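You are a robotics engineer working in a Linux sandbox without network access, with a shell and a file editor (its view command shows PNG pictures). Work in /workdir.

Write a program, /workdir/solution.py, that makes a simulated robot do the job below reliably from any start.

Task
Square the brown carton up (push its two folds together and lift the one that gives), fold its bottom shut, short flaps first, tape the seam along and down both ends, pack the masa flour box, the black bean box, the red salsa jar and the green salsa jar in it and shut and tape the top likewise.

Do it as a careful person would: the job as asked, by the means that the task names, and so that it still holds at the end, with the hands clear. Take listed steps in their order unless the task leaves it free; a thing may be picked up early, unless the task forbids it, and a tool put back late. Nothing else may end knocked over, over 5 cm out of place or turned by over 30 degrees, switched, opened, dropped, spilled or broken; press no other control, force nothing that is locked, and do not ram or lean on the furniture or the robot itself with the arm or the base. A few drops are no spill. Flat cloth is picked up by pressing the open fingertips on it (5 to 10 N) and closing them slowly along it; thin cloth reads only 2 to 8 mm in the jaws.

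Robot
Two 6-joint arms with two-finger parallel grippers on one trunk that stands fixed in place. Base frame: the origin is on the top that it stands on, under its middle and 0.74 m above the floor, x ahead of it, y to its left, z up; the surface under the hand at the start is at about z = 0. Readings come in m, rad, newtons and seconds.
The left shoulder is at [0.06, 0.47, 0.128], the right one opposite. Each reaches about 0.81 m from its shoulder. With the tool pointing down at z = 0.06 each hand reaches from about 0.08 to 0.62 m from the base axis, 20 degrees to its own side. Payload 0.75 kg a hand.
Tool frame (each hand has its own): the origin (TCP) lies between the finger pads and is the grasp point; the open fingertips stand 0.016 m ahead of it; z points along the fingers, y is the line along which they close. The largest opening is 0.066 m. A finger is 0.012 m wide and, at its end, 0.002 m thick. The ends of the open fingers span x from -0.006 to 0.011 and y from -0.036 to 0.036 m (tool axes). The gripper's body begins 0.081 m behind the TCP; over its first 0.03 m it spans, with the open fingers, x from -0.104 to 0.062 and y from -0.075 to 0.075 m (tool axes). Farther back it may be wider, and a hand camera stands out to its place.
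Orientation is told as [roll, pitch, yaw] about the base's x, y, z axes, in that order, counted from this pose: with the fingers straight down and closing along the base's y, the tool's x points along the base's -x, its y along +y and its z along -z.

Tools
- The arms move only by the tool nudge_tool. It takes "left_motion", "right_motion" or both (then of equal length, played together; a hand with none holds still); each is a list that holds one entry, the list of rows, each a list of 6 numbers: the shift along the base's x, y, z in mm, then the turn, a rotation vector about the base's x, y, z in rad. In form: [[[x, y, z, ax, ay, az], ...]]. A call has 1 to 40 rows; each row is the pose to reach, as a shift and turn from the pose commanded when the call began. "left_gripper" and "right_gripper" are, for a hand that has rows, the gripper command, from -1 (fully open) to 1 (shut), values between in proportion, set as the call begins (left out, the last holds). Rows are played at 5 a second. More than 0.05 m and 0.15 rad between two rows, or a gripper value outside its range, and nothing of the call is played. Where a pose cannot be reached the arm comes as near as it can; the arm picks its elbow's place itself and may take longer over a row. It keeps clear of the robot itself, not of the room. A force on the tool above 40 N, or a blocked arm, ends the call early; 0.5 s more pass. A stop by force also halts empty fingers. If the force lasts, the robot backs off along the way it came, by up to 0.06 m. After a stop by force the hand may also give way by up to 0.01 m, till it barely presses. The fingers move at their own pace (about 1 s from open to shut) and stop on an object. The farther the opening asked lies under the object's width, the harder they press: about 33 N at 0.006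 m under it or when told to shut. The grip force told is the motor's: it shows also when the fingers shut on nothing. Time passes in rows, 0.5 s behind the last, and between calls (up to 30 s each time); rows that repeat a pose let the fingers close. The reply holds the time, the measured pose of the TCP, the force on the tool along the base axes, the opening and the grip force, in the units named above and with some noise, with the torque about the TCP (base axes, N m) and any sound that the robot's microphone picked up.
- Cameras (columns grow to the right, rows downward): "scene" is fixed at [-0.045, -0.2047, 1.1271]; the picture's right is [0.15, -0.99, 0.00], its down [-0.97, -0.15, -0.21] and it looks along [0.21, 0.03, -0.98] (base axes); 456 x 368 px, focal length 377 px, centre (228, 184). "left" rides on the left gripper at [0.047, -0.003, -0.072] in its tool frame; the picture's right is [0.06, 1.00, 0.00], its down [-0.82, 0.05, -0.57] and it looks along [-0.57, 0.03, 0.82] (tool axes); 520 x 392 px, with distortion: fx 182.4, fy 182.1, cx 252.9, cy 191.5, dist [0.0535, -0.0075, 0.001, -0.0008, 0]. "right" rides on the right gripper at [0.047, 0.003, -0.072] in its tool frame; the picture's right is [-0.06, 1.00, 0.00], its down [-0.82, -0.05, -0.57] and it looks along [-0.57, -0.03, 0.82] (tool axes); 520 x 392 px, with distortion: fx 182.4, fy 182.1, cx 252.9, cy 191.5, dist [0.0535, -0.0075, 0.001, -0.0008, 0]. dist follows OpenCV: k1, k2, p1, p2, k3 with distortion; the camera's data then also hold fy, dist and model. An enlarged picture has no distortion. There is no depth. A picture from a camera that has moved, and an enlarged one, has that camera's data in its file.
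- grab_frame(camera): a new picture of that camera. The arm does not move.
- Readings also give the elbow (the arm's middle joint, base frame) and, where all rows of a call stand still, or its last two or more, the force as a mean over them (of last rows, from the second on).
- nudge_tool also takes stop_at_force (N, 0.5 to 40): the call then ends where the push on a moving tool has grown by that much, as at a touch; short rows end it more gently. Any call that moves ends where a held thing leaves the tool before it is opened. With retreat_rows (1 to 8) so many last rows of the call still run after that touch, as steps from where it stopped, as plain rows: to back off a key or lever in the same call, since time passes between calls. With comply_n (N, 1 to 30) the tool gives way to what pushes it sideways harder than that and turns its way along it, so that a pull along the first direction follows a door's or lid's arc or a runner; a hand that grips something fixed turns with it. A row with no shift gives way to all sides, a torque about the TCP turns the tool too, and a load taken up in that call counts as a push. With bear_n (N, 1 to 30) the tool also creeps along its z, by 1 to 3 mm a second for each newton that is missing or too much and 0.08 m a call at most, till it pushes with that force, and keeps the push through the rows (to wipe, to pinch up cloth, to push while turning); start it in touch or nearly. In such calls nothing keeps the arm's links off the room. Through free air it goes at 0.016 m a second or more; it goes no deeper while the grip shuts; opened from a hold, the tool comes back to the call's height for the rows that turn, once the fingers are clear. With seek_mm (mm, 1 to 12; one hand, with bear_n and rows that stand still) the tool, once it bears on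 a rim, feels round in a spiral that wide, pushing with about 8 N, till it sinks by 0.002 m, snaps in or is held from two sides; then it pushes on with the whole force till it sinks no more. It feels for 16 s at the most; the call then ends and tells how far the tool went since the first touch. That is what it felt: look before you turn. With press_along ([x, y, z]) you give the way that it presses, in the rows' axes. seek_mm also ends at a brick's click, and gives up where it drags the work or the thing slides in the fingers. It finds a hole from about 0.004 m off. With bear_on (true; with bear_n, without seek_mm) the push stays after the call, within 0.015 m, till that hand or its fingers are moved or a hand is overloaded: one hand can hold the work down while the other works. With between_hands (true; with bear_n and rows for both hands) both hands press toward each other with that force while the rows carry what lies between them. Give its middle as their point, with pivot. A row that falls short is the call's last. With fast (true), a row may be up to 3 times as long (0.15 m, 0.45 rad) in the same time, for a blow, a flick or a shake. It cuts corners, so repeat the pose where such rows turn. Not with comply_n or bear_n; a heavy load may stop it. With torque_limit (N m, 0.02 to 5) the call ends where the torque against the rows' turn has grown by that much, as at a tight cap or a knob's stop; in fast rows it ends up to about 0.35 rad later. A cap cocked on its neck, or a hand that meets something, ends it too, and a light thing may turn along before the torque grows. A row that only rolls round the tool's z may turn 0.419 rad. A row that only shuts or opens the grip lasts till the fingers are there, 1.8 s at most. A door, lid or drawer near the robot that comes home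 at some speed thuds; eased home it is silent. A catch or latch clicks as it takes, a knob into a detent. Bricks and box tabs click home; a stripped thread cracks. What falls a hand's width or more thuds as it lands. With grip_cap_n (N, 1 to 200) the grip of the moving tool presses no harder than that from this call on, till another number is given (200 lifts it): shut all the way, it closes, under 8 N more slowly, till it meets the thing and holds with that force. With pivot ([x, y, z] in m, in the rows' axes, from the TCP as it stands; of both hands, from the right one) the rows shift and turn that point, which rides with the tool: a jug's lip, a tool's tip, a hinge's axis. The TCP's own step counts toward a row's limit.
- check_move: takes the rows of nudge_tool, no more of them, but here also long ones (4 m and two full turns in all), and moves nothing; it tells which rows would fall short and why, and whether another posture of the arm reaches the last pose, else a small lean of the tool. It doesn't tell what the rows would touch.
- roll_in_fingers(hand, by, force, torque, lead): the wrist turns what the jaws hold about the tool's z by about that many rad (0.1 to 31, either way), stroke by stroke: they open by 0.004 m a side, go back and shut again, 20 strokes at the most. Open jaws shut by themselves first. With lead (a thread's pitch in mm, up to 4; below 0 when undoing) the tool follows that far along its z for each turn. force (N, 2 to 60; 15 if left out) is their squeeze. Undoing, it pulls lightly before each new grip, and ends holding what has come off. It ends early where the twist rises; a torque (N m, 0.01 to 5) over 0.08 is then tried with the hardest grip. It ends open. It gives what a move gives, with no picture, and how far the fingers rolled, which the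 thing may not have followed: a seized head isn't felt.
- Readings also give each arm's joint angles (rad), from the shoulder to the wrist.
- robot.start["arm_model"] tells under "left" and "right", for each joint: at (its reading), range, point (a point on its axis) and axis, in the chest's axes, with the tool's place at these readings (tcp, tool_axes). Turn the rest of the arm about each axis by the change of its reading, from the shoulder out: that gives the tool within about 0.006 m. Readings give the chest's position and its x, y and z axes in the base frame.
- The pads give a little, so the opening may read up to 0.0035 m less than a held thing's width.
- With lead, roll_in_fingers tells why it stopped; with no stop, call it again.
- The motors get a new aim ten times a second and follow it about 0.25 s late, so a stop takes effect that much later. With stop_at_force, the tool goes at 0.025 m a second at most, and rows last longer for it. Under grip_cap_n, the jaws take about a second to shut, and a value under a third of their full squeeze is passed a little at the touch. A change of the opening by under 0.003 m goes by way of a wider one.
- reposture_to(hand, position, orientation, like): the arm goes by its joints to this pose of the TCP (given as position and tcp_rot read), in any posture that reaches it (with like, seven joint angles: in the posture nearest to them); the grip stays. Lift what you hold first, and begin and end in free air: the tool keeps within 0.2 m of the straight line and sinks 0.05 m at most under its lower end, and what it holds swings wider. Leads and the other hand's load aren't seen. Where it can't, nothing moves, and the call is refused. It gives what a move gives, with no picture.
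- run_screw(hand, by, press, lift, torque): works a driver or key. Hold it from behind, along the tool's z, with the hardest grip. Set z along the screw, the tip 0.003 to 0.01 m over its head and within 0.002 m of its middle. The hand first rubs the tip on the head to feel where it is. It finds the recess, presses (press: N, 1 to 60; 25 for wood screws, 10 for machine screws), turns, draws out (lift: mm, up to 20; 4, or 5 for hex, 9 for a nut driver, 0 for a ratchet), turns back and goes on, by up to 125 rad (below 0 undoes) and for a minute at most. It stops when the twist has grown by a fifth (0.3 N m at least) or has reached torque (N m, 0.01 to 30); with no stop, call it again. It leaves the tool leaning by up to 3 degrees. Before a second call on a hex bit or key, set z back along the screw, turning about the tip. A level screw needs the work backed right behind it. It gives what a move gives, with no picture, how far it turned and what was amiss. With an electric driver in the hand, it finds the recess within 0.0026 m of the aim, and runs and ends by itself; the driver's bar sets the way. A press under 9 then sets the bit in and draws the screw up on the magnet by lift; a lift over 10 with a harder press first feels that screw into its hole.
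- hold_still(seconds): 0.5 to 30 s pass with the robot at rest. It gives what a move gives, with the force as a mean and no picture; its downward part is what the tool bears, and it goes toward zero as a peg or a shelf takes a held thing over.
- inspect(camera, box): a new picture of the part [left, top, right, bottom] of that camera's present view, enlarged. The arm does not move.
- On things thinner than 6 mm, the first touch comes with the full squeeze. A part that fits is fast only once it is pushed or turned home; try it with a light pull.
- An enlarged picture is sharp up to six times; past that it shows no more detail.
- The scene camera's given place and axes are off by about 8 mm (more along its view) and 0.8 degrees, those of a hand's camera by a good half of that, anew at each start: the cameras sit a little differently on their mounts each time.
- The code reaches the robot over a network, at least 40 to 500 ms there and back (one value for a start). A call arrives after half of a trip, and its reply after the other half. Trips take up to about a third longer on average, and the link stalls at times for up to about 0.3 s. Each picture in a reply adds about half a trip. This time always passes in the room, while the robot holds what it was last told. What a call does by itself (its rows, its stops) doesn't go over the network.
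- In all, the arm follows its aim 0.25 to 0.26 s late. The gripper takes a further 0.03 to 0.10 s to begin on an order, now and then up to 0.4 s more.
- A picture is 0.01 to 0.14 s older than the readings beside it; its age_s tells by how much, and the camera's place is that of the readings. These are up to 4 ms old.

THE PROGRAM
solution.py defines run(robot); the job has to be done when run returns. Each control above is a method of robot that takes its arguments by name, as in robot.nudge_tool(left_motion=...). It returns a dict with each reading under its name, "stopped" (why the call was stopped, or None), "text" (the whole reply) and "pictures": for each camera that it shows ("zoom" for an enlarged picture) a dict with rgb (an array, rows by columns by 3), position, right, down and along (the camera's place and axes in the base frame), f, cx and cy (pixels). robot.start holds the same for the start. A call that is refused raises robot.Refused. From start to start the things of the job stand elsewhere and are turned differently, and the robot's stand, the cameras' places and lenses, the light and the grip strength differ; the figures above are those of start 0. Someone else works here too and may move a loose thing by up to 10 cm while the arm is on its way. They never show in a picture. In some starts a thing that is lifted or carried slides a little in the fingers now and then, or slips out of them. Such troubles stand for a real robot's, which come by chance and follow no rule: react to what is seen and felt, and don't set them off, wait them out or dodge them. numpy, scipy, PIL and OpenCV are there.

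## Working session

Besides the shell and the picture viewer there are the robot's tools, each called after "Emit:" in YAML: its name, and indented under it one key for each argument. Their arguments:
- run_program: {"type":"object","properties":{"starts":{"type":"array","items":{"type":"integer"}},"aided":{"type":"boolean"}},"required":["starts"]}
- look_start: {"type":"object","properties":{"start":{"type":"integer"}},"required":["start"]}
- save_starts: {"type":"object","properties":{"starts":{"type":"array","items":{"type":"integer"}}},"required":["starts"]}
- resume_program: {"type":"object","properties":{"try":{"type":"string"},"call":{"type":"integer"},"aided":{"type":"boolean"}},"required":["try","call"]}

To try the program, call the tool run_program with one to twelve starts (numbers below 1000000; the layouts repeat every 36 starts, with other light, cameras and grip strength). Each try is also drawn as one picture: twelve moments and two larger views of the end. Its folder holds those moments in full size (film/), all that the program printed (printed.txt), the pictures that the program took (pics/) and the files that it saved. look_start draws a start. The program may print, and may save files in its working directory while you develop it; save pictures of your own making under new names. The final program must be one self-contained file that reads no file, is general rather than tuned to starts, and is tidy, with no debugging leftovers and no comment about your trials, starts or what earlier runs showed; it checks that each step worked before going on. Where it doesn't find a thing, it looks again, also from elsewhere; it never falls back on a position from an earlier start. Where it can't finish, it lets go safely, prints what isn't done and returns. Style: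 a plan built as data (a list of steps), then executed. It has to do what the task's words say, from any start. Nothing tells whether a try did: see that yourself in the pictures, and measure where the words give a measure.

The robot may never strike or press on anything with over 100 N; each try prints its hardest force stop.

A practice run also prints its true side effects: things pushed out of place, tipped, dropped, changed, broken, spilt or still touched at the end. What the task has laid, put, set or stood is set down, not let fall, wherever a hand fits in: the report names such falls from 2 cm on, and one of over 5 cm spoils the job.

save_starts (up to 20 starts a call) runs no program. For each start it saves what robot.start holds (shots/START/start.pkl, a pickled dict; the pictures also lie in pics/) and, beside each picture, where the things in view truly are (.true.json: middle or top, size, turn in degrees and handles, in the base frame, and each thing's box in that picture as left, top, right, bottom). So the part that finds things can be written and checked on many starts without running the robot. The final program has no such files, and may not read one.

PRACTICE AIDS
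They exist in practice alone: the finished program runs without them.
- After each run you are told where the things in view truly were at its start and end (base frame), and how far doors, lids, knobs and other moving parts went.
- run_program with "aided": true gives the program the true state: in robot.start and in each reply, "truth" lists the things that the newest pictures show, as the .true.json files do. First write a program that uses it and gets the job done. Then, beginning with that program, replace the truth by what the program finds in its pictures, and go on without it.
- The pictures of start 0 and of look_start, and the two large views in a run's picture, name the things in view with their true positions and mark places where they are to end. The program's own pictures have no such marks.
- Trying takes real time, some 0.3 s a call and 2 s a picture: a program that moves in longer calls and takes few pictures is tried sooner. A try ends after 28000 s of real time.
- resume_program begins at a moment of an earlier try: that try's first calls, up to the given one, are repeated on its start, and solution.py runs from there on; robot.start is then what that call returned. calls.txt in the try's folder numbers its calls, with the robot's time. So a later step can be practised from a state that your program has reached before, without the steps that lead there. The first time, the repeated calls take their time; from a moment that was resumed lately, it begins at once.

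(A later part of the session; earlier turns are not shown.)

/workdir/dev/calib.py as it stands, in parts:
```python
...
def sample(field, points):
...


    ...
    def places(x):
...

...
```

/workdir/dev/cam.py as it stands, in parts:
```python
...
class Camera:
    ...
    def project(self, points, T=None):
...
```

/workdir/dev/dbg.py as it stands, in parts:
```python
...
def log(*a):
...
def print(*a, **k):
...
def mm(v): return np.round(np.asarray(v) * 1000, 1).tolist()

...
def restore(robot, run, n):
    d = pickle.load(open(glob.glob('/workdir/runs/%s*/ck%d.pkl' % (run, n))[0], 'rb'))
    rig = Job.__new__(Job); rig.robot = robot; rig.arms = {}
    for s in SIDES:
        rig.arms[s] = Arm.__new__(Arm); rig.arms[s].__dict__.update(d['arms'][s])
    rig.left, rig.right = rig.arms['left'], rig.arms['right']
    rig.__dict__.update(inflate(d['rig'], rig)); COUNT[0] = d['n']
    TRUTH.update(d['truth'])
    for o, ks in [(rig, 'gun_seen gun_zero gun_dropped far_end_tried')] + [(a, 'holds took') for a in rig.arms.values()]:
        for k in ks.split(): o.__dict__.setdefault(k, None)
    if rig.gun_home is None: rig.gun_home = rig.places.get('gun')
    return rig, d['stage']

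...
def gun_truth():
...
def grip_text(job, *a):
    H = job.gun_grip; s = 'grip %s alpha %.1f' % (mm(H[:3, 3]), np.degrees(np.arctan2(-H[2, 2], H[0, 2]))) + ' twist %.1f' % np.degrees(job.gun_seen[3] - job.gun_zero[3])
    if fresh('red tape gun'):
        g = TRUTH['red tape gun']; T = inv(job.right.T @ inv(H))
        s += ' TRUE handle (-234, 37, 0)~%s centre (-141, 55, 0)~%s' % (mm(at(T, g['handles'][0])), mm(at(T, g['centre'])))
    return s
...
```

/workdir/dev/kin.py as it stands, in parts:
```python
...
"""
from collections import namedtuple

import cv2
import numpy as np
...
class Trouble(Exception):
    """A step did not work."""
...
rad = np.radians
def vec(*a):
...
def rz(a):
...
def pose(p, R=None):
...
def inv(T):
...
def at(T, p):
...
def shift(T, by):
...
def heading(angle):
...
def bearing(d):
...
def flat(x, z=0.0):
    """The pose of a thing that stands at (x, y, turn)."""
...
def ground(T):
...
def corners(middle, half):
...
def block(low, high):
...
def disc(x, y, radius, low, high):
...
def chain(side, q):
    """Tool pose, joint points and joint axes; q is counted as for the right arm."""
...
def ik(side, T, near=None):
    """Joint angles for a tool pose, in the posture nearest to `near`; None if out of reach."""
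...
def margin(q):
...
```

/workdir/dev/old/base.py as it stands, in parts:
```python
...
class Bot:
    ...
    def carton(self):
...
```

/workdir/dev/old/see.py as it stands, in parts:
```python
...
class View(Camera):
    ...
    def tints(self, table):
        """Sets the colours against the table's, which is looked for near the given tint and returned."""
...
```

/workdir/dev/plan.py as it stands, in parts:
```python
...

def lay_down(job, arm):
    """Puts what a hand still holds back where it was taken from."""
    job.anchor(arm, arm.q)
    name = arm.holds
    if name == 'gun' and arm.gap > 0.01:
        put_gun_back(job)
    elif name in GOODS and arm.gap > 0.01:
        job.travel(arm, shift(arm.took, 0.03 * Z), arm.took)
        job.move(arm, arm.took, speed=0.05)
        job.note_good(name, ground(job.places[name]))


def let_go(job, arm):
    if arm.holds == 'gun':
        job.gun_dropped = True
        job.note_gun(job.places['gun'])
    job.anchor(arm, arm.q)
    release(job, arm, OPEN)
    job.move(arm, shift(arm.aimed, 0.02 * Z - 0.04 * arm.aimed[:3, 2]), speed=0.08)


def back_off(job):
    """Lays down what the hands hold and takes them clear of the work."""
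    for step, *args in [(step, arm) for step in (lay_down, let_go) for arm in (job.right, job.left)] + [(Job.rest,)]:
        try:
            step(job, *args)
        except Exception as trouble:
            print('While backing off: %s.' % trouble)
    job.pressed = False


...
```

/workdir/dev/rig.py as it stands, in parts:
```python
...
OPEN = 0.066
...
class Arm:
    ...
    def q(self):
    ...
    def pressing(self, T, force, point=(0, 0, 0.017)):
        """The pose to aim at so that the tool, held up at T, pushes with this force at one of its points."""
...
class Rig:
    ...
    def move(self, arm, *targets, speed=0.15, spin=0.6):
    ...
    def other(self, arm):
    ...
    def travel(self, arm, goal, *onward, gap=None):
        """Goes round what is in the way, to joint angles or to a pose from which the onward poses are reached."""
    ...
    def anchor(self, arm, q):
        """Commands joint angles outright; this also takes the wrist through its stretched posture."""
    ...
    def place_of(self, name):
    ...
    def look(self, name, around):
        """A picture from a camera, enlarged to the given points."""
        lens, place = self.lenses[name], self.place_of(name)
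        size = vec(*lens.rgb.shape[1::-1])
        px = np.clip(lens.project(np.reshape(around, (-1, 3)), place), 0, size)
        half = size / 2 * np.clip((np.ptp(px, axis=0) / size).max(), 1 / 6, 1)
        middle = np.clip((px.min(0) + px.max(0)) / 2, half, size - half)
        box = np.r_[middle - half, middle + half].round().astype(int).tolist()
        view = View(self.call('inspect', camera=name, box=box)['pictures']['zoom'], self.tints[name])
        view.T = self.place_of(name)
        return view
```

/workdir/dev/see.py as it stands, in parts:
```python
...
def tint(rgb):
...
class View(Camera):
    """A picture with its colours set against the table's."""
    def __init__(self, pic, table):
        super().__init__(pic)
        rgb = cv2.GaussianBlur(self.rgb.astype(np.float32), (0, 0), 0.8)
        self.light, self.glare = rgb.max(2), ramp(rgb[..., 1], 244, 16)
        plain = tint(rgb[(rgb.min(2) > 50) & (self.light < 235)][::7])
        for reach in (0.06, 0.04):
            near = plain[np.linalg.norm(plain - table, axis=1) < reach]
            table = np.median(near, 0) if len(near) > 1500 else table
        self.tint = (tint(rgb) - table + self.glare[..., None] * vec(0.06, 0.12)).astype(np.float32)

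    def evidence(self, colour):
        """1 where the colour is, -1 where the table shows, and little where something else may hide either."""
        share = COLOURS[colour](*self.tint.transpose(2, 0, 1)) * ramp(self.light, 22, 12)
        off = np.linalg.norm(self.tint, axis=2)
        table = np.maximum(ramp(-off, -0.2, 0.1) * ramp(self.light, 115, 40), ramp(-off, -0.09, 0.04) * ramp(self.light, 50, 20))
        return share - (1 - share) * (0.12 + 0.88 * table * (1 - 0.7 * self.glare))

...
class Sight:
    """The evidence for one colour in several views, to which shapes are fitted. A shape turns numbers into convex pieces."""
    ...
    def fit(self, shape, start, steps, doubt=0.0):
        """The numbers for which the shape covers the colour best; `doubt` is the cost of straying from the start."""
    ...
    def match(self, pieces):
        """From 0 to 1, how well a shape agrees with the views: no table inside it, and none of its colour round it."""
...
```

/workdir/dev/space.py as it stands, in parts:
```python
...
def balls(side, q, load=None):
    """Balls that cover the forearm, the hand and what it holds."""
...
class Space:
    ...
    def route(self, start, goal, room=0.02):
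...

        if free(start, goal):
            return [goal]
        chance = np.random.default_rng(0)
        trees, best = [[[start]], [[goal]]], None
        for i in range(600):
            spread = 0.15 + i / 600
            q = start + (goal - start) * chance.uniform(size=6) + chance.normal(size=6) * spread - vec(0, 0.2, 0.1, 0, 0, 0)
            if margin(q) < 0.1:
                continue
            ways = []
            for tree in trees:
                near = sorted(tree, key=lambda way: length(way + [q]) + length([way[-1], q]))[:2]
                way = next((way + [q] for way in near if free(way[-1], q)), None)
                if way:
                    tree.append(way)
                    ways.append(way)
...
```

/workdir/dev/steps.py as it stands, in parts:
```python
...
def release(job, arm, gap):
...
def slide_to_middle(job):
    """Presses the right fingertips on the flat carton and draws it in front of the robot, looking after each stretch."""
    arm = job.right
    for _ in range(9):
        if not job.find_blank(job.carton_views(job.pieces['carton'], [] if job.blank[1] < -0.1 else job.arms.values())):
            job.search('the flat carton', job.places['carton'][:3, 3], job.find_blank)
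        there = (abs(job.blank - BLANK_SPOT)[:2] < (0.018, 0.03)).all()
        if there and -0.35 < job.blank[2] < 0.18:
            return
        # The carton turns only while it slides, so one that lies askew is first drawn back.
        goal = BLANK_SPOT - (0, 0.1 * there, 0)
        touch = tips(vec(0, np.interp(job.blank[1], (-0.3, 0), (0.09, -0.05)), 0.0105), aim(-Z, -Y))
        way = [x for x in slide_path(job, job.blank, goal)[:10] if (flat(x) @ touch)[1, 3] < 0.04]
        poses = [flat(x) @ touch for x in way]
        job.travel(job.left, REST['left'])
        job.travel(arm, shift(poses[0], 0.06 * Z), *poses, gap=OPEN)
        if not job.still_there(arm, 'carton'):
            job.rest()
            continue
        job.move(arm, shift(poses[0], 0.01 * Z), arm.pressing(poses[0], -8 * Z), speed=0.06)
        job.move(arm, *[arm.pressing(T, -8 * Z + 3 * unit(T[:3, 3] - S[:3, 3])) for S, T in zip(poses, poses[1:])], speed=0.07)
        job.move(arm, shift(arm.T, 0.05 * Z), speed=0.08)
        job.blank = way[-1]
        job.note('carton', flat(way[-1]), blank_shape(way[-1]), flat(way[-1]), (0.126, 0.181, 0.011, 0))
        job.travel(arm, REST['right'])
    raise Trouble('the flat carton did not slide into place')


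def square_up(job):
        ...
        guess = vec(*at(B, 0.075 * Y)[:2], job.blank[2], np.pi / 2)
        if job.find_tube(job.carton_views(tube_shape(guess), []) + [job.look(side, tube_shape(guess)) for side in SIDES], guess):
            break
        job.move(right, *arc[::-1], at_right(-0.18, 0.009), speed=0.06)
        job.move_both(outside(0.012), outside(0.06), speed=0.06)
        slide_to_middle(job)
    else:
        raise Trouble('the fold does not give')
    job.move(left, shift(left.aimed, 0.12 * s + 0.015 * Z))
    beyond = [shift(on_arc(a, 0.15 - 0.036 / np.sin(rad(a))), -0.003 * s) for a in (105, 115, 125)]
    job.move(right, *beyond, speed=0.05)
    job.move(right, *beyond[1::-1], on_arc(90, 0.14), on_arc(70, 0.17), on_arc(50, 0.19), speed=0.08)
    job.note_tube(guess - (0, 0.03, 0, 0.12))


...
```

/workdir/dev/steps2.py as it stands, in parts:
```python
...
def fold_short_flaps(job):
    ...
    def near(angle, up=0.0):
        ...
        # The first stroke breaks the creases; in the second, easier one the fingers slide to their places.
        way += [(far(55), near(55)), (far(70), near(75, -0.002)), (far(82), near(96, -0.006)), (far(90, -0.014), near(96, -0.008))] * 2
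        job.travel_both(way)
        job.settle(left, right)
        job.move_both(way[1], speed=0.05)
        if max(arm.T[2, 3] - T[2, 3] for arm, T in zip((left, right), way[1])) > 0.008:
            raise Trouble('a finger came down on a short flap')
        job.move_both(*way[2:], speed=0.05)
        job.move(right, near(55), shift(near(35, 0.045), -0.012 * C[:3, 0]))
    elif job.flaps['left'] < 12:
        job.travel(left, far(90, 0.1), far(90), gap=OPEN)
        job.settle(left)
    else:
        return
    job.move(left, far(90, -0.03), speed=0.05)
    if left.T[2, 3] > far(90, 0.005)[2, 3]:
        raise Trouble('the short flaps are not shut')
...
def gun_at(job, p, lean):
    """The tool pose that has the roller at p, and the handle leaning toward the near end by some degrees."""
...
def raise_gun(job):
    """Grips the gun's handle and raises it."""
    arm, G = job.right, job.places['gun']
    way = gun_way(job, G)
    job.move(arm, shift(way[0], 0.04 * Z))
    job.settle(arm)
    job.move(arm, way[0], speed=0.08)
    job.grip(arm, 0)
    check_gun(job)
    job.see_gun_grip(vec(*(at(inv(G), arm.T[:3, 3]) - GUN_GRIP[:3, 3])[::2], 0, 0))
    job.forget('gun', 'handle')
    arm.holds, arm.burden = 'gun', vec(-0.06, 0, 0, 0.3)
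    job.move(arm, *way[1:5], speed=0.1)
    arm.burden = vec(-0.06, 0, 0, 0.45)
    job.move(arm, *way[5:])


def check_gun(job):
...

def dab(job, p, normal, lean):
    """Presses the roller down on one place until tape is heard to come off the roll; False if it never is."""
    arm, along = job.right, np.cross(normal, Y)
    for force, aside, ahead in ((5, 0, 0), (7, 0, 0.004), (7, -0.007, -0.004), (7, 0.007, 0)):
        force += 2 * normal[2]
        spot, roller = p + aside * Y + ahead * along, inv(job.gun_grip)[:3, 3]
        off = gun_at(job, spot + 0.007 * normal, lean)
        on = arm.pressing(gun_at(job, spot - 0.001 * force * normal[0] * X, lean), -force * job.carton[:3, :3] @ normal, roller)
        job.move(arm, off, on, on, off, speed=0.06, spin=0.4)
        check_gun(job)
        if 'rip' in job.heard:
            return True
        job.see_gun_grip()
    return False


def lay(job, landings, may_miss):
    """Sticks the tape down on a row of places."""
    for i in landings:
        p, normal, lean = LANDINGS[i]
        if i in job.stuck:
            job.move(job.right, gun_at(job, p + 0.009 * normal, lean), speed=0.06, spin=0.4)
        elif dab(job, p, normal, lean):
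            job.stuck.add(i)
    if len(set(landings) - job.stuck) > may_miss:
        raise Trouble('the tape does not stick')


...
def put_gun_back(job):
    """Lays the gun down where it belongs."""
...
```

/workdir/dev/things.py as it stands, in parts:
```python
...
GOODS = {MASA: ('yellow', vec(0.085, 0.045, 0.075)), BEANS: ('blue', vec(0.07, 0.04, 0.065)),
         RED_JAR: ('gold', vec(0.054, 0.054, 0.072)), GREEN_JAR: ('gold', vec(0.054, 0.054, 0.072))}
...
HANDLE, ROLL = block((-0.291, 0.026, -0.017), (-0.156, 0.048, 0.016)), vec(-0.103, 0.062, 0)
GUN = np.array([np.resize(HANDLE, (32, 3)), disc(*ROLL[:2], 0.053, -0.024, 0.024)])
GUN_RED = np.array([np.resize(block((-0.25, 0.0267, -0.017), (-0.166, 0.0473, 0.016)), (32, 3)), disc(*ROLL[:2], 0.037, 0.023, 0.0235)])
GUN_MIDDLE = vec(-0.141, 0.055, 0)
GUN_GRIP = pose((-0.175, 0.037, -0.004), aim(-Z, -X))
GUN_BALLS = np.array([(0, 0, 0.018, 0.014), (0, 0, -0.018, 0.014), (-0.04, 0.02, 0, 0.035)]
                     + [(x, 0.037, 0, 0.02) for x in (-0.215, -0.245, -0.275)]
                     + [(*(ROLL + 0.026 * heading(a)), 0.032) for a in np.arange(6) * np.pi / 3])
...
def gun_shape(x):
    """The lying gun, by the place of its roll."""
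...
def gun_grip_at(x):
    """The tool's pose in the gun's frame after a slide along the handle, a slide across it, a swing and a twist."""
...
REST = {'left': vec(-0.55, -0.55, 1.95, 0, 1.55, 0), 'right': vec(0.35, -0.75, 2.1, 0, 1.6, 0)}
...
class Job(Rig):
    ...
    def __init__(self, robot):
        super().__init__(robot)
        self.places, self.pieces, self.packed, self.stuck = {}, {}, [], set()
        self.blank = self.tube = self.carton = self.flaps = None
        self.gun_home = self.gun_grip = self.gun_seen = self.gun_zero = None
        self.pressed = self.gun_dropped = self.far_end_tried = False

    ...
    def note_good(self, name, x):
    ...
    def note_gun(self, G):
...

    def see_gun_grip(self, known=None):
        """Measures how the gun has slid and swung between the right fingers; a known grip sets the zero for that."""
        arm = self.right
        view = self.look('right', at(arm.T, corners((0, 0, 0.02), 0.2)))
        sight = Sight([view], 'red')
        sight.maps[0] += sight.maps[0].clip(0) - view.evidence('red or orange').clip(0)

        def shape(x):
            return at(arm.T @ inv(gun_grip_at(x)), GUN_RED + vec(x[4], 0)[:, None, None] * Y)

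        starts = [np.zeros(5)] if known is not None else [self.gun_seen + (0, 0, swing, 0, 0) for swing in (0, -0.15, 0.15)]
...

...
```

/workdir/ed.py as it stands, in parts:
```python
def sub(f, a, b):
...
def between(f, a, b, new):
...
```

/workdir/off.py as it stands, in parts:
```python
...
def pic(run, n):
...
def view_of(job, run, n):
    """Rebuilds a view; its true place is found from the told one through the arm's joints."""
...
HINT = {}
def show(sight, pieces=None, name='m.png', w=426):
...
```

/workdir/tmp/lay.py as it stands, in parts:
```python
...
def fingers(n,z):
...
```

```bash
cd /workdir && cat > tmp/a.py <<'E'
exec(open('/workdir/off.py').read())
import re
def grips(run):
    calls=[l.split() for l in open(glob.glob('/workdir/runs/%s*/calls.txt'%run)[0]) if l[0].isdigit()]
    ins=[int(c[0]) for c in calls if c[-1]=='inspect']
    pics=sorted(int(os.path.basename(f).split('_')[0]) for f in glob.glob('/workdir/runs/%s*/pics/*_zoom.png'%run))
    m=dict(zip(ins,pics))
    return [(int(l[1:].split()[0]),m[int(l[1:].split()[0])],l) for l in open(glob.glob('/workdir/runs/%s*/log.txt'%run)[0]) if 'SEE see_gun_grip' in l]
if __name__=='__main__':
  ims=[]
  for run,ck,sel in (('079_start6',293,(302,305,347,436)),('079_start17',248,(259,262,528,631))):
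    job,_ = restore(None,run,ck); row=[]
    for c,n,l in grips(run):
        if c in sel:
            v=View(pic(run,n),job.tints['right']); v.T=job.mounts['right']@job.right.lens
            s=Sight([v],'red'); s.maps[0]+=s.maps[0].clip(0)-v.evidence('red or orange').clip(0)
            shape=lambda x: at(inv(gun_grip_at(x)), GUN_RED+vec(x[4],0)[:,None,None]*Y)
            x=s.fit(shape,np.zeros(5),(0.004,0.003,0.05,0.02,0.001)); print(c,x)
            s.maps[0]=s.maps[0].clip(-1,1); show(s,shape(x),w=420); row.append(cv2.imread('/workdir/tmp/m.png'))
    ims.append(np.hstack(row))
  cv2.imwrite('/workdir/tmp/m.png',np.vstack(ims))
E
python3 tmp/a.py
```

```text
302 [-0.0157  0.0035 -0.006   0.0455  0.0019]
305 [-0.0063  0.0029 -0.0613 -0.0038  0.0023]
347 [-0.0144  0.0015  0.1703 -0.0044  0.0019]
436 [-0.0142  0.0051 -0.0034  0.0148  0.0019]
259 [-0.0073  0.0049  0.0188 -0.0057  0.0018]
262 [-0.0093  0.0051 -0.1258 -0.0121  0.0021]
528 [-0.0066  0.0041 -0.1391 -0.0052  0.0018]
631 [-0.0163  0.0056 -0.1759  0.019   0.002 ]
```

View /workdir/tmp/m.png

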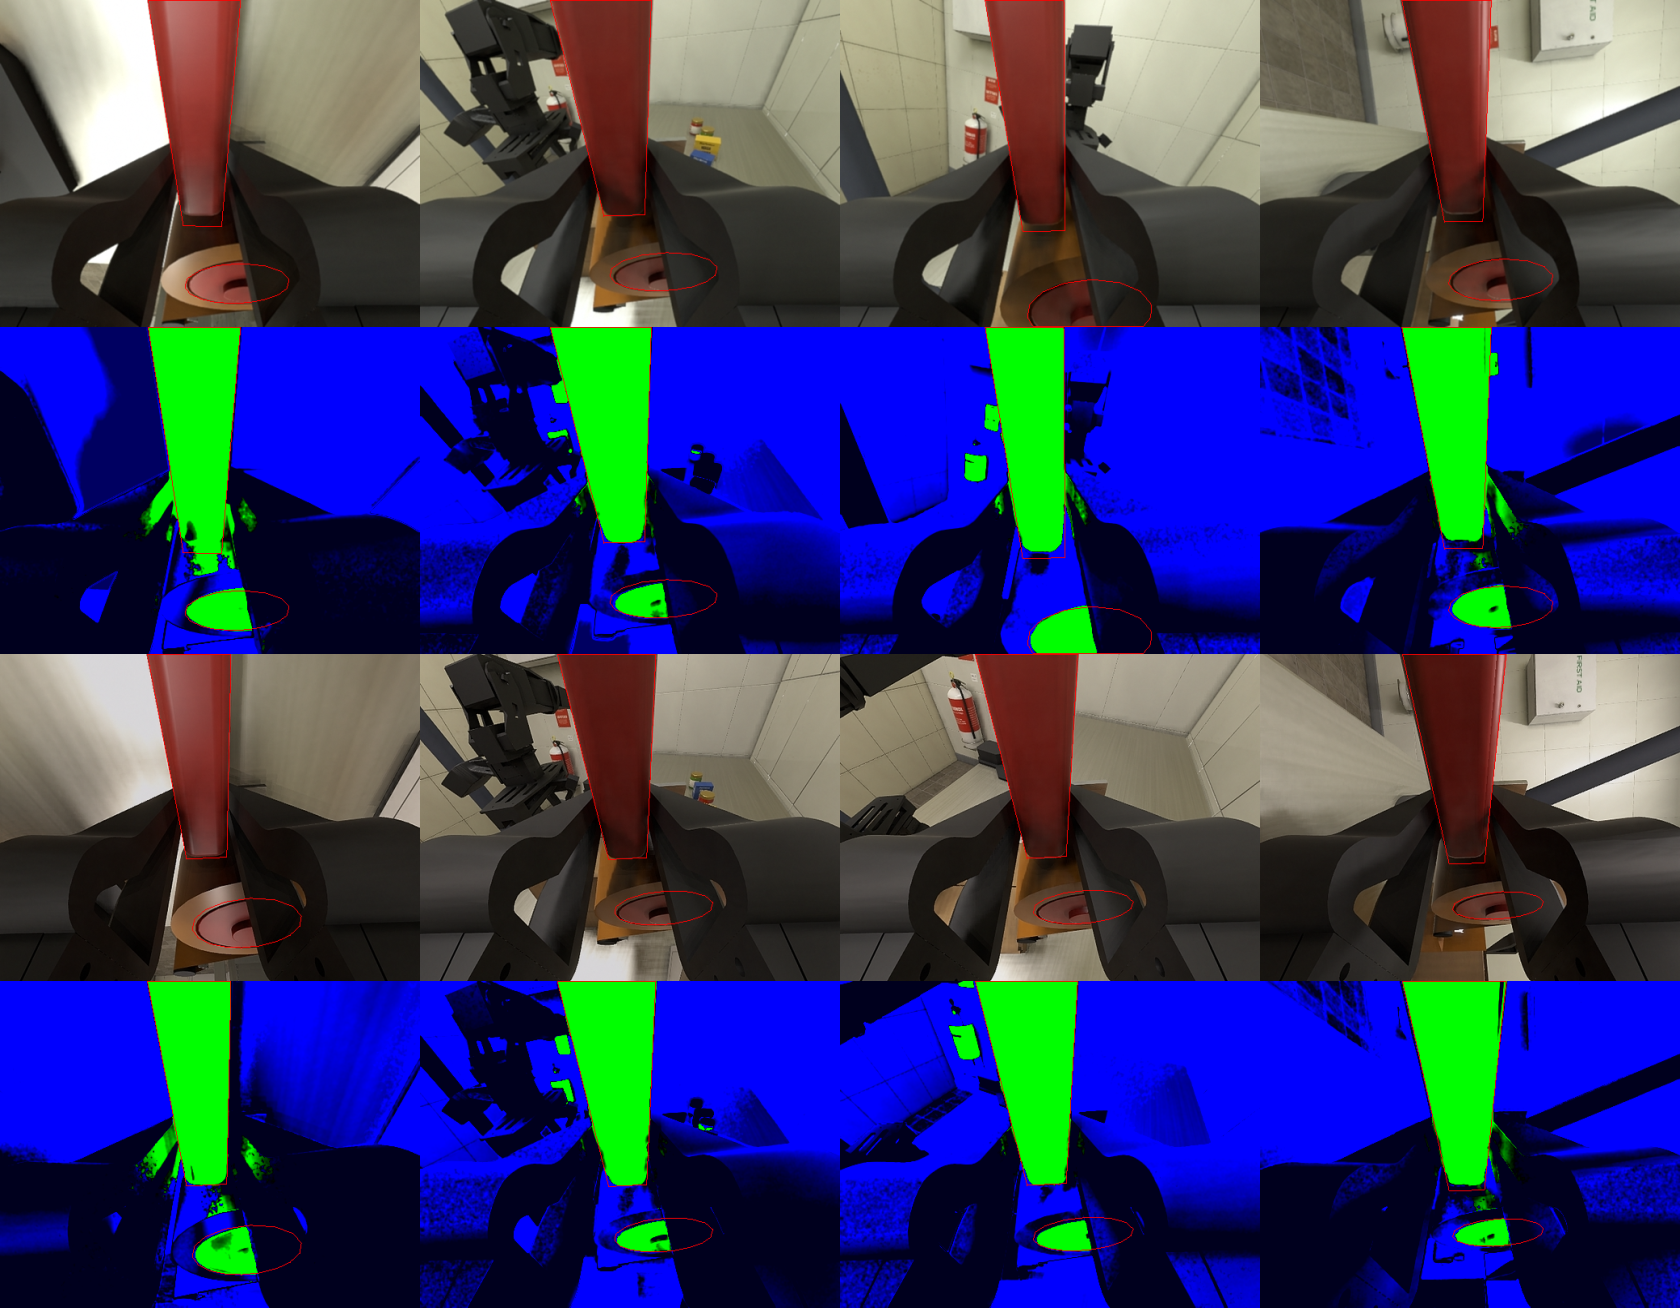

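```bash
cd /workdir && cat > tmp/b.py <<'E'
__name__='x'; exec(open('/workdir/tmp/a.py').read())
from scipy.ndimage import gaussian_filter1d
for run,ck in (('079_start6',293),('079_start17',248),('079_start12',346)):
    job,_ = restore(None,run,ck); out=[]
    G=grips(run)
    for c,n,l in G[::max(1,len(G)//22)]:
        v=View(pic(run,n),job.tints['right']); v.T=job.mounts['right']@job.right.lens
        s=Sight([v],'red'); s.maps[0]+=s.maps[0].clip(0)-v.evidence('red or orange').clip(0)
        shape=lambda x: at(inv(gun_grip_at(x)), GUN_RED+vec(x[4],0)[:,None,None]*Y)
        x=s.fit(shape,np.zeros(5),(0.004,0.003,0.05,0.02,0.001)); x0=x.copy()
        for _ in range(2):
            a=np.arange(-0.02,0.02,0.0005)
            px=v.project(at(inv(gun_grip_at(x)), vec(-0.166,0.037,0.016)+a[:,None]*X))
            red=sample(cv2.blur(v.rgb.astype(np.float32),(9,1)),px)@(1,-1,0)
            d=gaussian_filter1d(np.log(red.clip(0)+15),1.5,order=1)
            x[0]-=a[d.argmin()]
            x[1:]=s.fit(lambda y: shape((x[0],*y)),x[1:],(0.003,0.05,0.02,0.001))
        print(c,'%.1f -> %.1f'%(x0[0]*1000,x[0]*1000),'k %.1f -> %.1f'%(x0[1]*1000,x[1]*1000),'swing %.1f -> %.1f'%tuple(np.degrees([x0[2],x[2]])),'twist %.1f'%np.degrees(x[3]),'%.2f %.2f'%(d.min(), s.match(shape(x))))
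    print()
E
python3 tmp/b.py
```

```text
302 -15.7 -> -5.2 k 3.5 -> 2.1 swing -0.3 -> 0.4 twist 2.4 -0.11 0.90
311 -6.8 -> -7.3 k 2.9 -> 2.9 swing -1.7 -> -1.8 twist -0.7 -0.08 0.97
317 -12.2 -> -11.7 k 2.2 -> 2.2 swing 0.2 -> 0.3 twist -1.0 -0.05 0.98
323 -11.8 -> -12.3 k 2.1 -> 2.1 swing 1.5 -> 1.5 twist -0.1 -0.12 0.96
336 -13.9 -> -9.9 k 0.9 -> 0.8 swing 4.2 -> 4.6 twist 0.8 -0.12 0.95
345 -14.1 -> -9.1 k 1.4 -> 0.2 swing 9.7 -> 11.7 twist -0.3 -0.16 0.94
351 -12.3 -> -9.3 k 1.2 -> 0.2 swing 10.8 -> 12.1 twist -0.0 -0.17 0.95
357 -13.6 -> -9.1 k 1.4 -> 0.2 swing 10.0 -> 11.8 twist -0.3 -0.16 0.94
363 -7.8 -> -7.8 k -0.4 -> -0.5 swing 11.8 -> 11.8 twist -1.1 -0.14 0.94
370 -7.5 -> -7.5 k -0.8 -> -0.7 swing 11.1 -> 11.1 twist -1.3 -0.10 0.96
408 -7.6 -> -7.6 k 4.8 -> 4.8 swing -2.1 -> -2.1 twist -0.1 -0.11 0.96
434 -14.5 -> -6.5 k 4.9 -> 4.2 swing -0.5 -> 0.2 twist 0.5 -0.09 0.94
440 -14.7 -> -6.2 k 5.0 -> 4.0 swing 0.2 -> 1.0 twist 0.7 -0.09 0.95
451 -5.7 -> -6.2 k 4.3 -> 4.5 swing 1.0 -> 1.0 twist 0.8 -0.13 0.97
512 -8.6 -> -8.1 k 3.8 -> 3.9 swing -0.5 -> -0.6 twist -0.4 -0.16 0.94
518 -10.5 -> -6.5 k 4.2 -> 3.7 swing 2.7 -> 3.1 twist -1.0 -0.17 0.94
527 -12.4 -> -4.9 k 3.9 -> 2.6 swing 5.1 -> 5.6 twist 0.7 -0.11 0.94
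532 -11.9 -> -4.4 k 3.8 -> 2.5 swing 5.2 -> 5.9 twist 0.7 -0.10 0.94
716 -13.3 -> -6.8 k 3.1 -> 1.9 swing 0.4 -> 1.1 twist 1.9 -0.14 0.91
724 -8.2 -> -8.2 k 2.8 -> 2.8 swing -3.1 -> -3.1 twist -0.4 -0.09 0.98
764 -5.6 -> -6.1 k 4.3 -> 4.3 swing -2.7 -> -2.8 twist -0.1 -0.09 0.92
778 -7.4 -> -3.4 k 3.5 -> 3.3 swing 0.2 -> 0.6 twist 0.6 -0.10 0.97
787 -8.4 -> -3.9 k 4.8 -> 4.3 swing 4.3 -> 4.7 twist 1.0 -0.15 0.92
793 -8.6 -> -4.1 k 5.1 -> 4.6 swing 4.1 -> 4.7 twist 1.0 -0.14 0.93
806 -7.7 -> -3.7 k 4.6 -> 4.3 swing 3.9 -> 4.4 twist 1.0 -0.13 0.96
876 -7.5 -> -8.0 k 2.4 -> 2.4 swing -2.2 -> -2.2 twist -0.3 -0.10 0.95
887 -6.5 -> -6.5 k 2.3 -> 2.3 swing 2.6 -> 2.5 twist 1.8 -0.15 0.96

259 -7.3 -> -5.8 k 4.9 -> 4.3 swing 1.1 -> 1.1 twist -0.3 -0.17 0.95
262 -9.3 -> -9.3 k 5.1 -> 5.1 swing -7.2 -> -7.3 twist -0.5 -0.10 0.96
264 -8.9 -> -8.9 k 5.0 -> 5.0 swing -7.3 -> -7.3 twist -0.2 -0.11 0.99
273 -8.2 -> -7.7 k 5.0 -> 4.9 swing -4.7 -> -4.7 twist 0.1 -0.12 0.94
285 -8.1 -> -6.6 k 4.9 -> 4.7 swing -1.6 -> -1.4 twist -0.2 -0.13 0.93
290 -10.4 -> -6.4 k 5.3 -> 4.7 swing -1.3 -> -0.9 twist 0.3 -0.11 0.97
292 -9.5 -> -6.0 k 5.2 -> 4.8 swing -0.9 -> -0.5 twist 0.9 -0.15 0.94
300 -5.4 -> -5.4 k 4.6 -> 4.6 swing -1.0 -> -1.0 twist 0.2 -0.11 0.98
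353 -8.9 -> -2.9 k 4.5 -> 3.0 swing -0.0 -> 0.4 twist -0.0 -0.15 0.92
356 -5.7 -> -6.2 k 4.4 -> 4.4 swing -7.6 -> -7.5 twist -0.5 -0.12 0.95
360 -6.0 -> -5.5 k 4.4 -> 4.3 swing -6.5 -> -6.4 twist -0.4 -0.13 0.92
365 -7.2 -> -4.7 k 4.6 -> 4.4 swing -6.1 -> -5.9 twist 1.2 -0.12 0.96
367 -3.4 -> -3.4 k 3.4 -> 3.4 swing -4.4 -> -4.4 twist 1.6 -0.15 0.95
375 -5.1 -> -5.6 k 4.7 -> 4.7 swing -7.2 -> -7.2 twist 0.6 -0.12 0.93
523 -7.5 -> -3.5 k 3.9 -> 2.5 swing 0.7 -> 0.5 twist 0.0 -0.16 0.92
526 -6.9 -> -7.4 k 4.2 -> 4.2 swing -8.0 -> -8.0 twist -0.4 -0.10 0.96
528 -6.6 -> -7.6 k 4.1 -> 4.2 swing -8.0 -> -8.0 twist -0.3 -0.12 0.95
537 -6.1 -> -6.1 k 3.7 -> 3.7 swing -8.9 -> -8.9 twist -0.4 -0.09 0.94
547 -5.5 -> -5.5 k 4.0 -> 4.0 swing -6.1 -> -6.1 twist -0.7 -0.12 0.92
552 -16.2 -> -8.2 k 5.9 -> 5.3 swing -8.6 -> -8.0 twist 1.5 -0.13 0.98
554 -8.3 -> -6.3 k 4.6 -> 4.5 swing -8.2 -> -8.1 twist 1.6 -0.13 0.97
562 -6.2 -> -6.7 k 4.6 -> 4.6 swing -9.1 -> -9.2 twist 0.4 -0.10 0.94
619 -5.9 -> -3.4 k 3.6 -> 2.5 swing 0.8 -> 0.6 twist 0.0 -0.18 0.93
622 -6.3 -> -7.3 k 4.0 -> 4.1 swing -8.0 -> -8.1 twist -0.4 -0.10 0.96
626 -7.7 -> -6.2 k 4.0 -> 3.8 swing -7.9 -> -7.8 twist -0.7 -0.12 0.90
631 -16.3 -> -8.8 k 5.6 -> 5.0 swing -10.1 -> -9.7 twist 1.4 -0.11 0.97
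633 -5.4 -> -5.9 k 3.6 -> 3.5 swing -8.9 -> -8.9 twist 1.3 -0.12 0.98
641 -7.3 -> -7.8 k 4.3 -> 4.5 swing -10.8 -> -10.8 twist 0.4 -0.09 0.94

355 -7.3 -> -4.3 k 2.3 -> 0.9 swing 0.5 -> 0.2 twist -0.3 -0.11 0.95
358 -7.0 -> -7.0 k 2.7 -> 2.8 swing -3.4 -> -3.4 twist 0.0 -0.12 0.95
360 -6.9 -> -6.9 k 2.8 -> 2.8 swing -3.5 -> -3.5 twist 0.4 -0.09 0.99
364 -7.5 -> -8.0 k 2.9 -> 3.0 swing -3.4 -> -3.4 twist -0.5 -0.12 0.99
368 -8.4 -> -8.9 k 2.7 -> 2.7 swing -2.7 -> -2.8 twist -0.6 -0.11 0.99
370 -9.0 -> -9.5 k 2.9 -> 3.0 swing -2.7 -> -2.8 twist -0.5 -0.11 0.98
379 -7.8 -> -7.8 k 2.5 -> 2.5 swing -0.3 -> -0.3 twist 0.7 -0.10 0.96
389 -7.0 -> -7.0 k 2.5 -> 2.5 swing 2.7 -> 2.7 twist 0.6 -0.14 0.96
394 -6.5 -> -6.5 k 2.6 -> 2.4 swing 3.9 -> 3.8 twist 0.8 -0.07 0.96
396 -6.1 -> -6.1 k 2.6 -> 2.6 swing 3.9 -> 3.9 twist 1.3 -0.16 0.95
404 -6.2 -> -6.2 k 2.7 -> 2.7 swing 3.9 -> 3.9 twist 0.8 -0.10 0.97
```

```bash
cd /workdir && ./lg.sh 079_start6 '^\[(71[6-9]|72[0-1]) ' 160 | cut -c1-150; cat > tmp/p.py <<'E'
import sys; sys.path.insert(0,'/workdir')
from ed import *
# 1. arms hide the table
sub('see.py', """        self.tint = (tint(rgb) - table + self.glare[..., None] * vec(0.06, 0.12)).astype(np.float32)
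""", """        self.tint = (tint(rgb) - table + self.glare[..., None] * vec(0.06, 0.12)).astype(np.float32)
        self.free = np.ones_like(self.light)

    def hide(self, points, radii):
        \"\"\"Notes that the table cannot be seen behind these balls.\"\"\"
        for px, r in zip(self.project(points), self.K[0, 0] * radii / at(inv(self.T), points)[:, 2]):
            cv2.circle(self.free, tuple(px.round().astype(int).tolist()), int(r), 0.0, -1)
""")
sub('see.py', "0.88 * table * (1 - 0.7 * self.glare))", "0.88 * table * self.free * (1 - 0.7 * self.glare))")
sub('rig.py', """        view.T = self.place_of(name)
        return view""", """        view.T = self.place_of(name)
        if name == 'scene':
            for arm in self.arms.values():
                view.hide(*balls(arm.side, arm.q))
                view.hide(np.linspace(*chain(arm.side, arm.q)[1][2:4], 12), 0.03)
        return view""")
# 2. grip model
sub('things.py', "GUN_RED = np.array([np.resize(block((-0.25, 0.0267, -0.017), (-0.166, 0.0473, 0.016)), (32, 3)), disc(*ROLL[:2], 0.037, 0.023, 0.0235)])",
 "GUN_RED = np.array([np.resize(block((-0.243, 0.0267, -0.022), (-0.159, 0.0473, 0.011)), (32, 3)), disc(-0.096, 0.062, 0.037, 0.018, 0.0185)])")
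between('things.py', "    def see_gun_grip(", "    # The carton", '''    def see_gun_grip(self):
        """Measures how the gun has slid and swung between the right fingers."""
        arm = self.right
        view = self.look('right', at(arm.T, corners((0, 0, 0.02), 0.2)))
        sight = Sight([view], 'red')
        sight.maps[0] += sight.maps[0].clip(0) - view.evidence('red or orange').clip(0)

        def shape(x):
            return at(arm.T @ inv(gun_grip_at(x)), GUN_RED + vec(x[4], 0)[:, None, None] * Y)

        fits = (sight.fit(shape, self.gun_seen + (0, 0, swing, 0, 0), (0.004, 0.003, 0.05, 0.02, 0.001)) for swing in (0, -0.15, 0.15))
        x = next((x for x in fits if sight.match(shape(x)) > 0.8), None)
        if x is None:
            raise Trouble('the tape gun does not sit well in the hand')
        # A slide along the handle shows faintly, so only a long one is believed.
        if abs(x[0] + 0.003 - self.gun_seen[0]) < 0.009:
            x[0] = self.gun_seen[0]
        self.gun_seen, self.gun_grip = x, gun_grip_at(x)
        arm.load = np.c_[at(inv(self.gun_grip), GUN_BALLS[:, :3]), GUN_BALLS[:, 3]]

''')
sub('things.py', "self.gun_home = self.gun_grip = self.gun_seen = self.gun_zero = None", "self.gun_home = self.gun_grip = self.gun_seen = self.felt = None")
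sub('steps2.py', """    job.see_gun_grip(vec(*(at(inv(G), arm.T[:3, 3]) - GUN_GRIP[:3, 3])[::2], 0, 0))
""", """    job.gun_seen, job.felt = np.zeros(5), {}
    job.see_gun_grip()
""")
between('steps2.py', "def dab(", "def lay(", '''def dab(job, p, normal, lean):
    """Presses the roller down on one place until tape is heard to come off the roll; False if it never is."""
    arm, face, along = job.right, tuple(normal), np.cross(normal, Y)

    def over(spot, height):
        return gun_at(job, spot + (job.felt.get(face, 0) + height) * normal, lean)

    for force, aside, ahead in ((5, 0, 0), (7, 0, 0.004), (7, -0.007, -0.004), (7, 0.007, 0)):
        force += 2 * normal[2]
        spot, roller, give = p + aside * Y + ahead * along, inv(job.gun_grip)[:3, 3], 0.001 * force * abs(normal[0])
        on = arm.pressing(over(spot, -give), -force * job.carton[:3, :3] @ normal, roller)
        job.move(arm, over(spot, 0.007), on, on, speed=0.06, spin=0.4)
        heard, height = job.heard, (at(inv(job.carton) @ arm.T, roller) - spot) @ normal
        log('FELT', face, force, mm(height), mm(job.felt.get(face, 0)))
        if normal[2]:
            job.felt[face] = np.clip(height + 0.002, -0.012, 0.015)
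        job.move(arm, over(spot, 0.007), speed=0.06)
        check_gun(job)
        if 'rip' in heard + job.heard:
            return True
        job.see_gun_grip()
    return False


''')
sub('dbg.py', "' twist %.1f' % np.degrees(job.gun_seen[3] - job.gun_zero[3])", "' twist %.1f' % np.degrees(job.gun_seen[3])")
sub('dbg.py', "'gun_seen gun_zero gun_dropped far_end_tried'", "'gun_seen felt gun_dropped far_end_tried'")
# 4. left retreat in square_up
sub('steps.py', "    job.move(left, shift(left.aimed, 0.12 * s + 0.015 * Z))\n", """    job.move(left, shift(left.aimed, 0.03 * s + 0.01 * Z), shift(left.aimed, 0.06 * s + 0.07 * Z))
    job.travel(left, REST['left'])
""")
# 5. withdrawal
sub('steps2.py', "job.move(right, near(55), shift(near(35, 0.045), -0.012 * C[:3, 0]))", "job.move(right, *[shift(near(90, up), -back * C[:3, 0]) for up, back in ((0.006, 0.008), (0.012, 0.03), (0.06, 0.045))])")
# 6. backing off
between('plan.py', "def lay_down(", "def back_off(", '''def lay_down(job, arm):
    """Puts what a hand still holds back where it was taken from."""
    name = arm.holds
    if name == 'gun' and arm.gap > 0.01:
        put_gun_back(job)
    elif name in GOODS and arm.gap > 0.01:
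        job.travel(arm, shift(arm.took, 0.03 * Z), arm.took)
        job.move(arm, arm.took, speed=0.05)
        job.note_good(name, ground(job.places[name]))


def let_go(job, arm):
    """Opens a hand and takes it a little way clear, by the first way that works."""
    if arm.holds == 'gun':
        job.gun_dropped = True
        job.note_gun(job.places['gun'])
    with suppress(Trouble):
        job.anchor(arm, arm.q)
    release(job, arm, OPEN)
    away = heading(bearing(arm.T[:3, 3] - job.other(arm).T[:3, 3]))
    for by in (0.02 * Z - 0.04 * arm.T[:3, 2], 0.01 * Z + 0.03 * away, 0.04 * Z):
        with suppress(Trouble):
            return job.move(arm, shift(arm.aimed, by), speed=0.08)


''')
sub('kin.py', "from collections import namedtuple\n", "from collections import namedtuple\nfrom contextlib import suppress\n")
# 7.
sub('space.py', "            if margin(q) < 0.1:", "            if margin(q) < 0.1 or abs(q[4]) < 0.3:")
E
python3 tmp/p.py; cat > tmp/a2.py <<'E'
exec(open('/workdir/off.py').read())
job,_ = restore(None,'079_start9',228)
HINT.update({272:'right'})
vs=[view_of(job,'079_start9',n) for n in (272,273)]
T=vs[0].T@inv(job.mounts['right']@job.right.lens); q=ik('right',T)
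vs[1].hide(*balls('right',q)); vs[1].hide(np.linspace(*chain('right',q)[1][2:4],12),0.03)
G=pose((0.234,-0.452,0.03),rz(-1.674)); job.note_gun(G)
s=job.sight(vs[:2],'red or orange')
x=s.fit(gun_shape, ground(G@pose(ROLL)),(0.01,0.01,0.08))
print(x, ground(G@pose(ROLL)), s.match(gun_shape(x)), s.match(gun_shape(x)[:1]))
s1=job.sight(vs[:1],'red or orange'); x1=s1.fit(gun_shape, ground(G@pose(ROLL)),(0.01,0.01,0.08)); print(x1,s1.match(gun_shape(x1)), s1.match(gun_shape(x1)[:1]))
print(ground(gun_truth()@pose(ROLL)))
show(s, gun_shape(x), w=400)
E
python3 tmp/a2.py
```

```text
== /workdir/runs/079_start6
[716 1529s] SEE see_gun_grip None [0.92] cpu 0.1 grip [-176.3,37.0,-5.4] alpha 90.0 twist 0.0 TRUE [-236.7,42.9,-1.3] [-142.4,57.8,-0.7]
[717 1533s] raise_gun/move R [0.272,-0.587,0.185] err [0.1,1.2,-0.9] F [-4.0,6.1,-5.2] gap 21.9
[718 1538s] raise_gun/move R [0.338,-0.07,0.324] err [-4.7,2.4,-0.8] F [-8.0,-4.3,-6.0] gap 21.9
[719 1538s] SEE see_gun_grip None [0.98] cpu 0.1 grip [-170.7,37.0,-5.6] alpha 86.5 twist -2.0 TRUE [-222.0,39.6,-13.1] [-127.4,54.1,-13.8]
[720 1541s] tape_far_end/guide/move R [0.346,0.068,0.302] err [-3.5,2.6,-2.6] F [-11.4,-10.9,-7.6] gap 21.9
[721 1541s] SEE see_gun_grip None [0.93] cpu 0.1 grip [-169.7,37.0,-6.2] alpha 86.3 twist -2.3 TRUE [-222.7,38.0,-15.7] [-128.5,51.7,-15.9]
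[721 1541s] PRINT Could not tape the top: the right arm cannot reach [0.351 0.133 0.281].
[ 0.3022 -0.3668 -1.7041] [ 0.3063 -0.3559 -1.674 ] 0.7908351 0.6287265
[ 0.306  -0.3575 -1.679 ] 0.91167706 0.81415266
[ 0.3063 -0.3546 -1.693 ]
```

View /workdir/tmp/m.png

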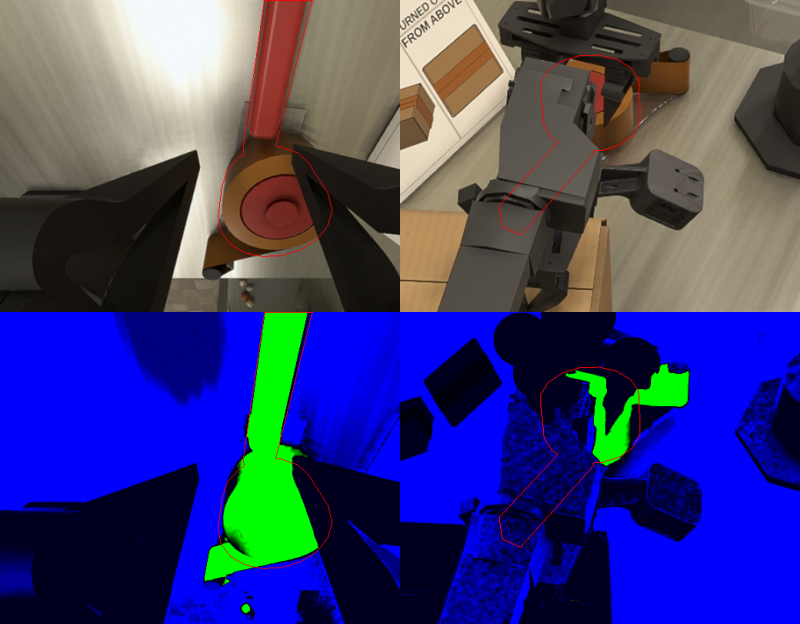

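```bash
cd /workdir && cat > tmp/a2.py <<'E'
exec(open('/workdir/off.py').read())
import re
def events(run,key):
    calls=[l.split() for l in open(glob.glob('/workdir/runs/%s*/calls.txt'%run)[0]) if l[0].isdigit()]
    ins=[int(c[0]) for c in calls if c[-1]=='inspect']
    pics=sorted(int(os.path.basename(f).split('_')[0]) for f in glob.glob('/workdir/runs/%s*/pics/*_zoom.png'%run))
    m=dict(zip(ins,pics))
    return [(int(l[1:].split()[0]),m,l) for l in open(glob.glob('/workdir/runs/%s*/log.txt'%run)[0]) if key in l]
if __name__=='__main__':
  for run,ck in (('079_start6',293),('079_start17',248),('079_start12',346),('079_start9',228)):
    job,_ = restore(None,run,ck)
    for c,m,l in events(run,'SEE see_gun ')[:7]:
        g=np.array(eval(re.findall(r'\[[-0-9., ]*\]',l)[1])); e=eval(re.findall(r'\[[-0-9., ]*\]',l)[2]); ey=float(l.split()[-1])
        G=flat(g,0.03); true=G@pose(GUN_GRIP[:3,3])@pose(-np.array(e)/1000,rz(rad(-ey)))@pose(-GUN_GRIP[:3,3])
        HINT[m[c-1]]='right'; v=view_of(job,run,m[c-1]); s=job.sight([v],'red or orange')
        x=s.fit(gun_shape, ground(G@pose(ROLL))+(0.005,0.005,0.04),(0.01,0.01,0.08)); E=inv(true)@flat(x,0.03)@pose(-ROLL)
        print(run,c,'was',e[:2],ey,'now',mm(at(E,GUN_GRIP[:3,3])-GUN_GRIP[:3,3])[:2],'%.1f'%np.degrees(bearing(E[:,0])),'%.2f %.2f'%(s.match(gun_shape(x)),s.match(gun_shape(x)[:1])))
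E
python3 tmp/a2.py
```

```text
079_start6 296 was [2.6, -1.6] 1.0 now [2.0, -4.1] 0.1 0.92 0.87
079_start6 376 was [2.4, -1.1] 0.5 now [3.6, -3.6] -0.0 0.91 0.88
079_start6 398 was [2.8, -1.0] 1.0 now [2.4, -3.1] 0.6 0.90 0.87
079_start6 457 was [2.3, -0.9] 0.0 now [1.9, -3.3] -0.8 0.92 0.89
079_start6 501 was [2.7, -0.9] 0.1 now [1.3, -2.6] -0.6 0.92 0.89
079_start6 548 was [1.9, -1.9] 0.6 now [1.2, -3.4] -0.4 0.93 0.88
079_start6 711 was [1.7, -1.6] 0.7 now [1.6, -3.7] -0.5 0.93 0.89
079_start17 251 was [-3.2, 2.5] -0.7 now [5.0, 1.4] -0.1 0.90 0.82
079_start17 254 was [-4.9, 3.4] -0.7 now [-3.0, 2.5] -0.2 0.93 0.89
079_start17 306 was [-3.9, 3.8] -0.9 now [-4.3, 2.4] -0.1 0.94 0.88
079_start17 349 was [-3.7, 3.4] -0.5 now [-2.8, 2.2] -0.1 0.94 0.89
079_start17 381 was [-3.8, 5.0] -0.1 now [-4.2, 2.7] 0.0 0.93 0.88
079_start17 519 was [-3.7, 4.3] -0.7 now [-3.3, 3.2] -0.4 0.94 0.89
079_start17 568 was [-4.5, 4.6] 0.4 now [-4.4, 1.8] 0.1 0.93 0.88
079_start12 349 was [-2.2, -0.4] 0.4 now [0.8, 1.1] 0.3 0.93 0.87
079_start12 410 was [-2.0, 0.8] 0.2 now [2.7, 2.4] 0.1 0.93 0.89
079_start9 231 was [8.5, -15.9] 10.0 now [7.3, 0.4] 0.6 0.91 0.81
079_start9 239 was [1.8, -0.9] 1.1 now [0.6, 0.3] 1.1 0.93 0.87
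079_start9 247 was [2.0, -1.3] 1.5 now [0.5, -0.1] 0.9 0.93 0.88
079_start9 255 was [2.7, -0.9] 1.6 now [0.6, -0.3] 0.9 0.93 0.87
079_start9 284 was [1.9, -0.4] 1.0 now [-0.0, 0.6] 0.8 0.93 0.88
079_start9 292 was [2.4, -1.9] 1.5 now [0.1, -0.7] 0.9 0.93 0.87
079_start9 300 was [1.7, -0.8] 0.8 now [-1.0, 0.3] 1.3 0.93 0.87
```

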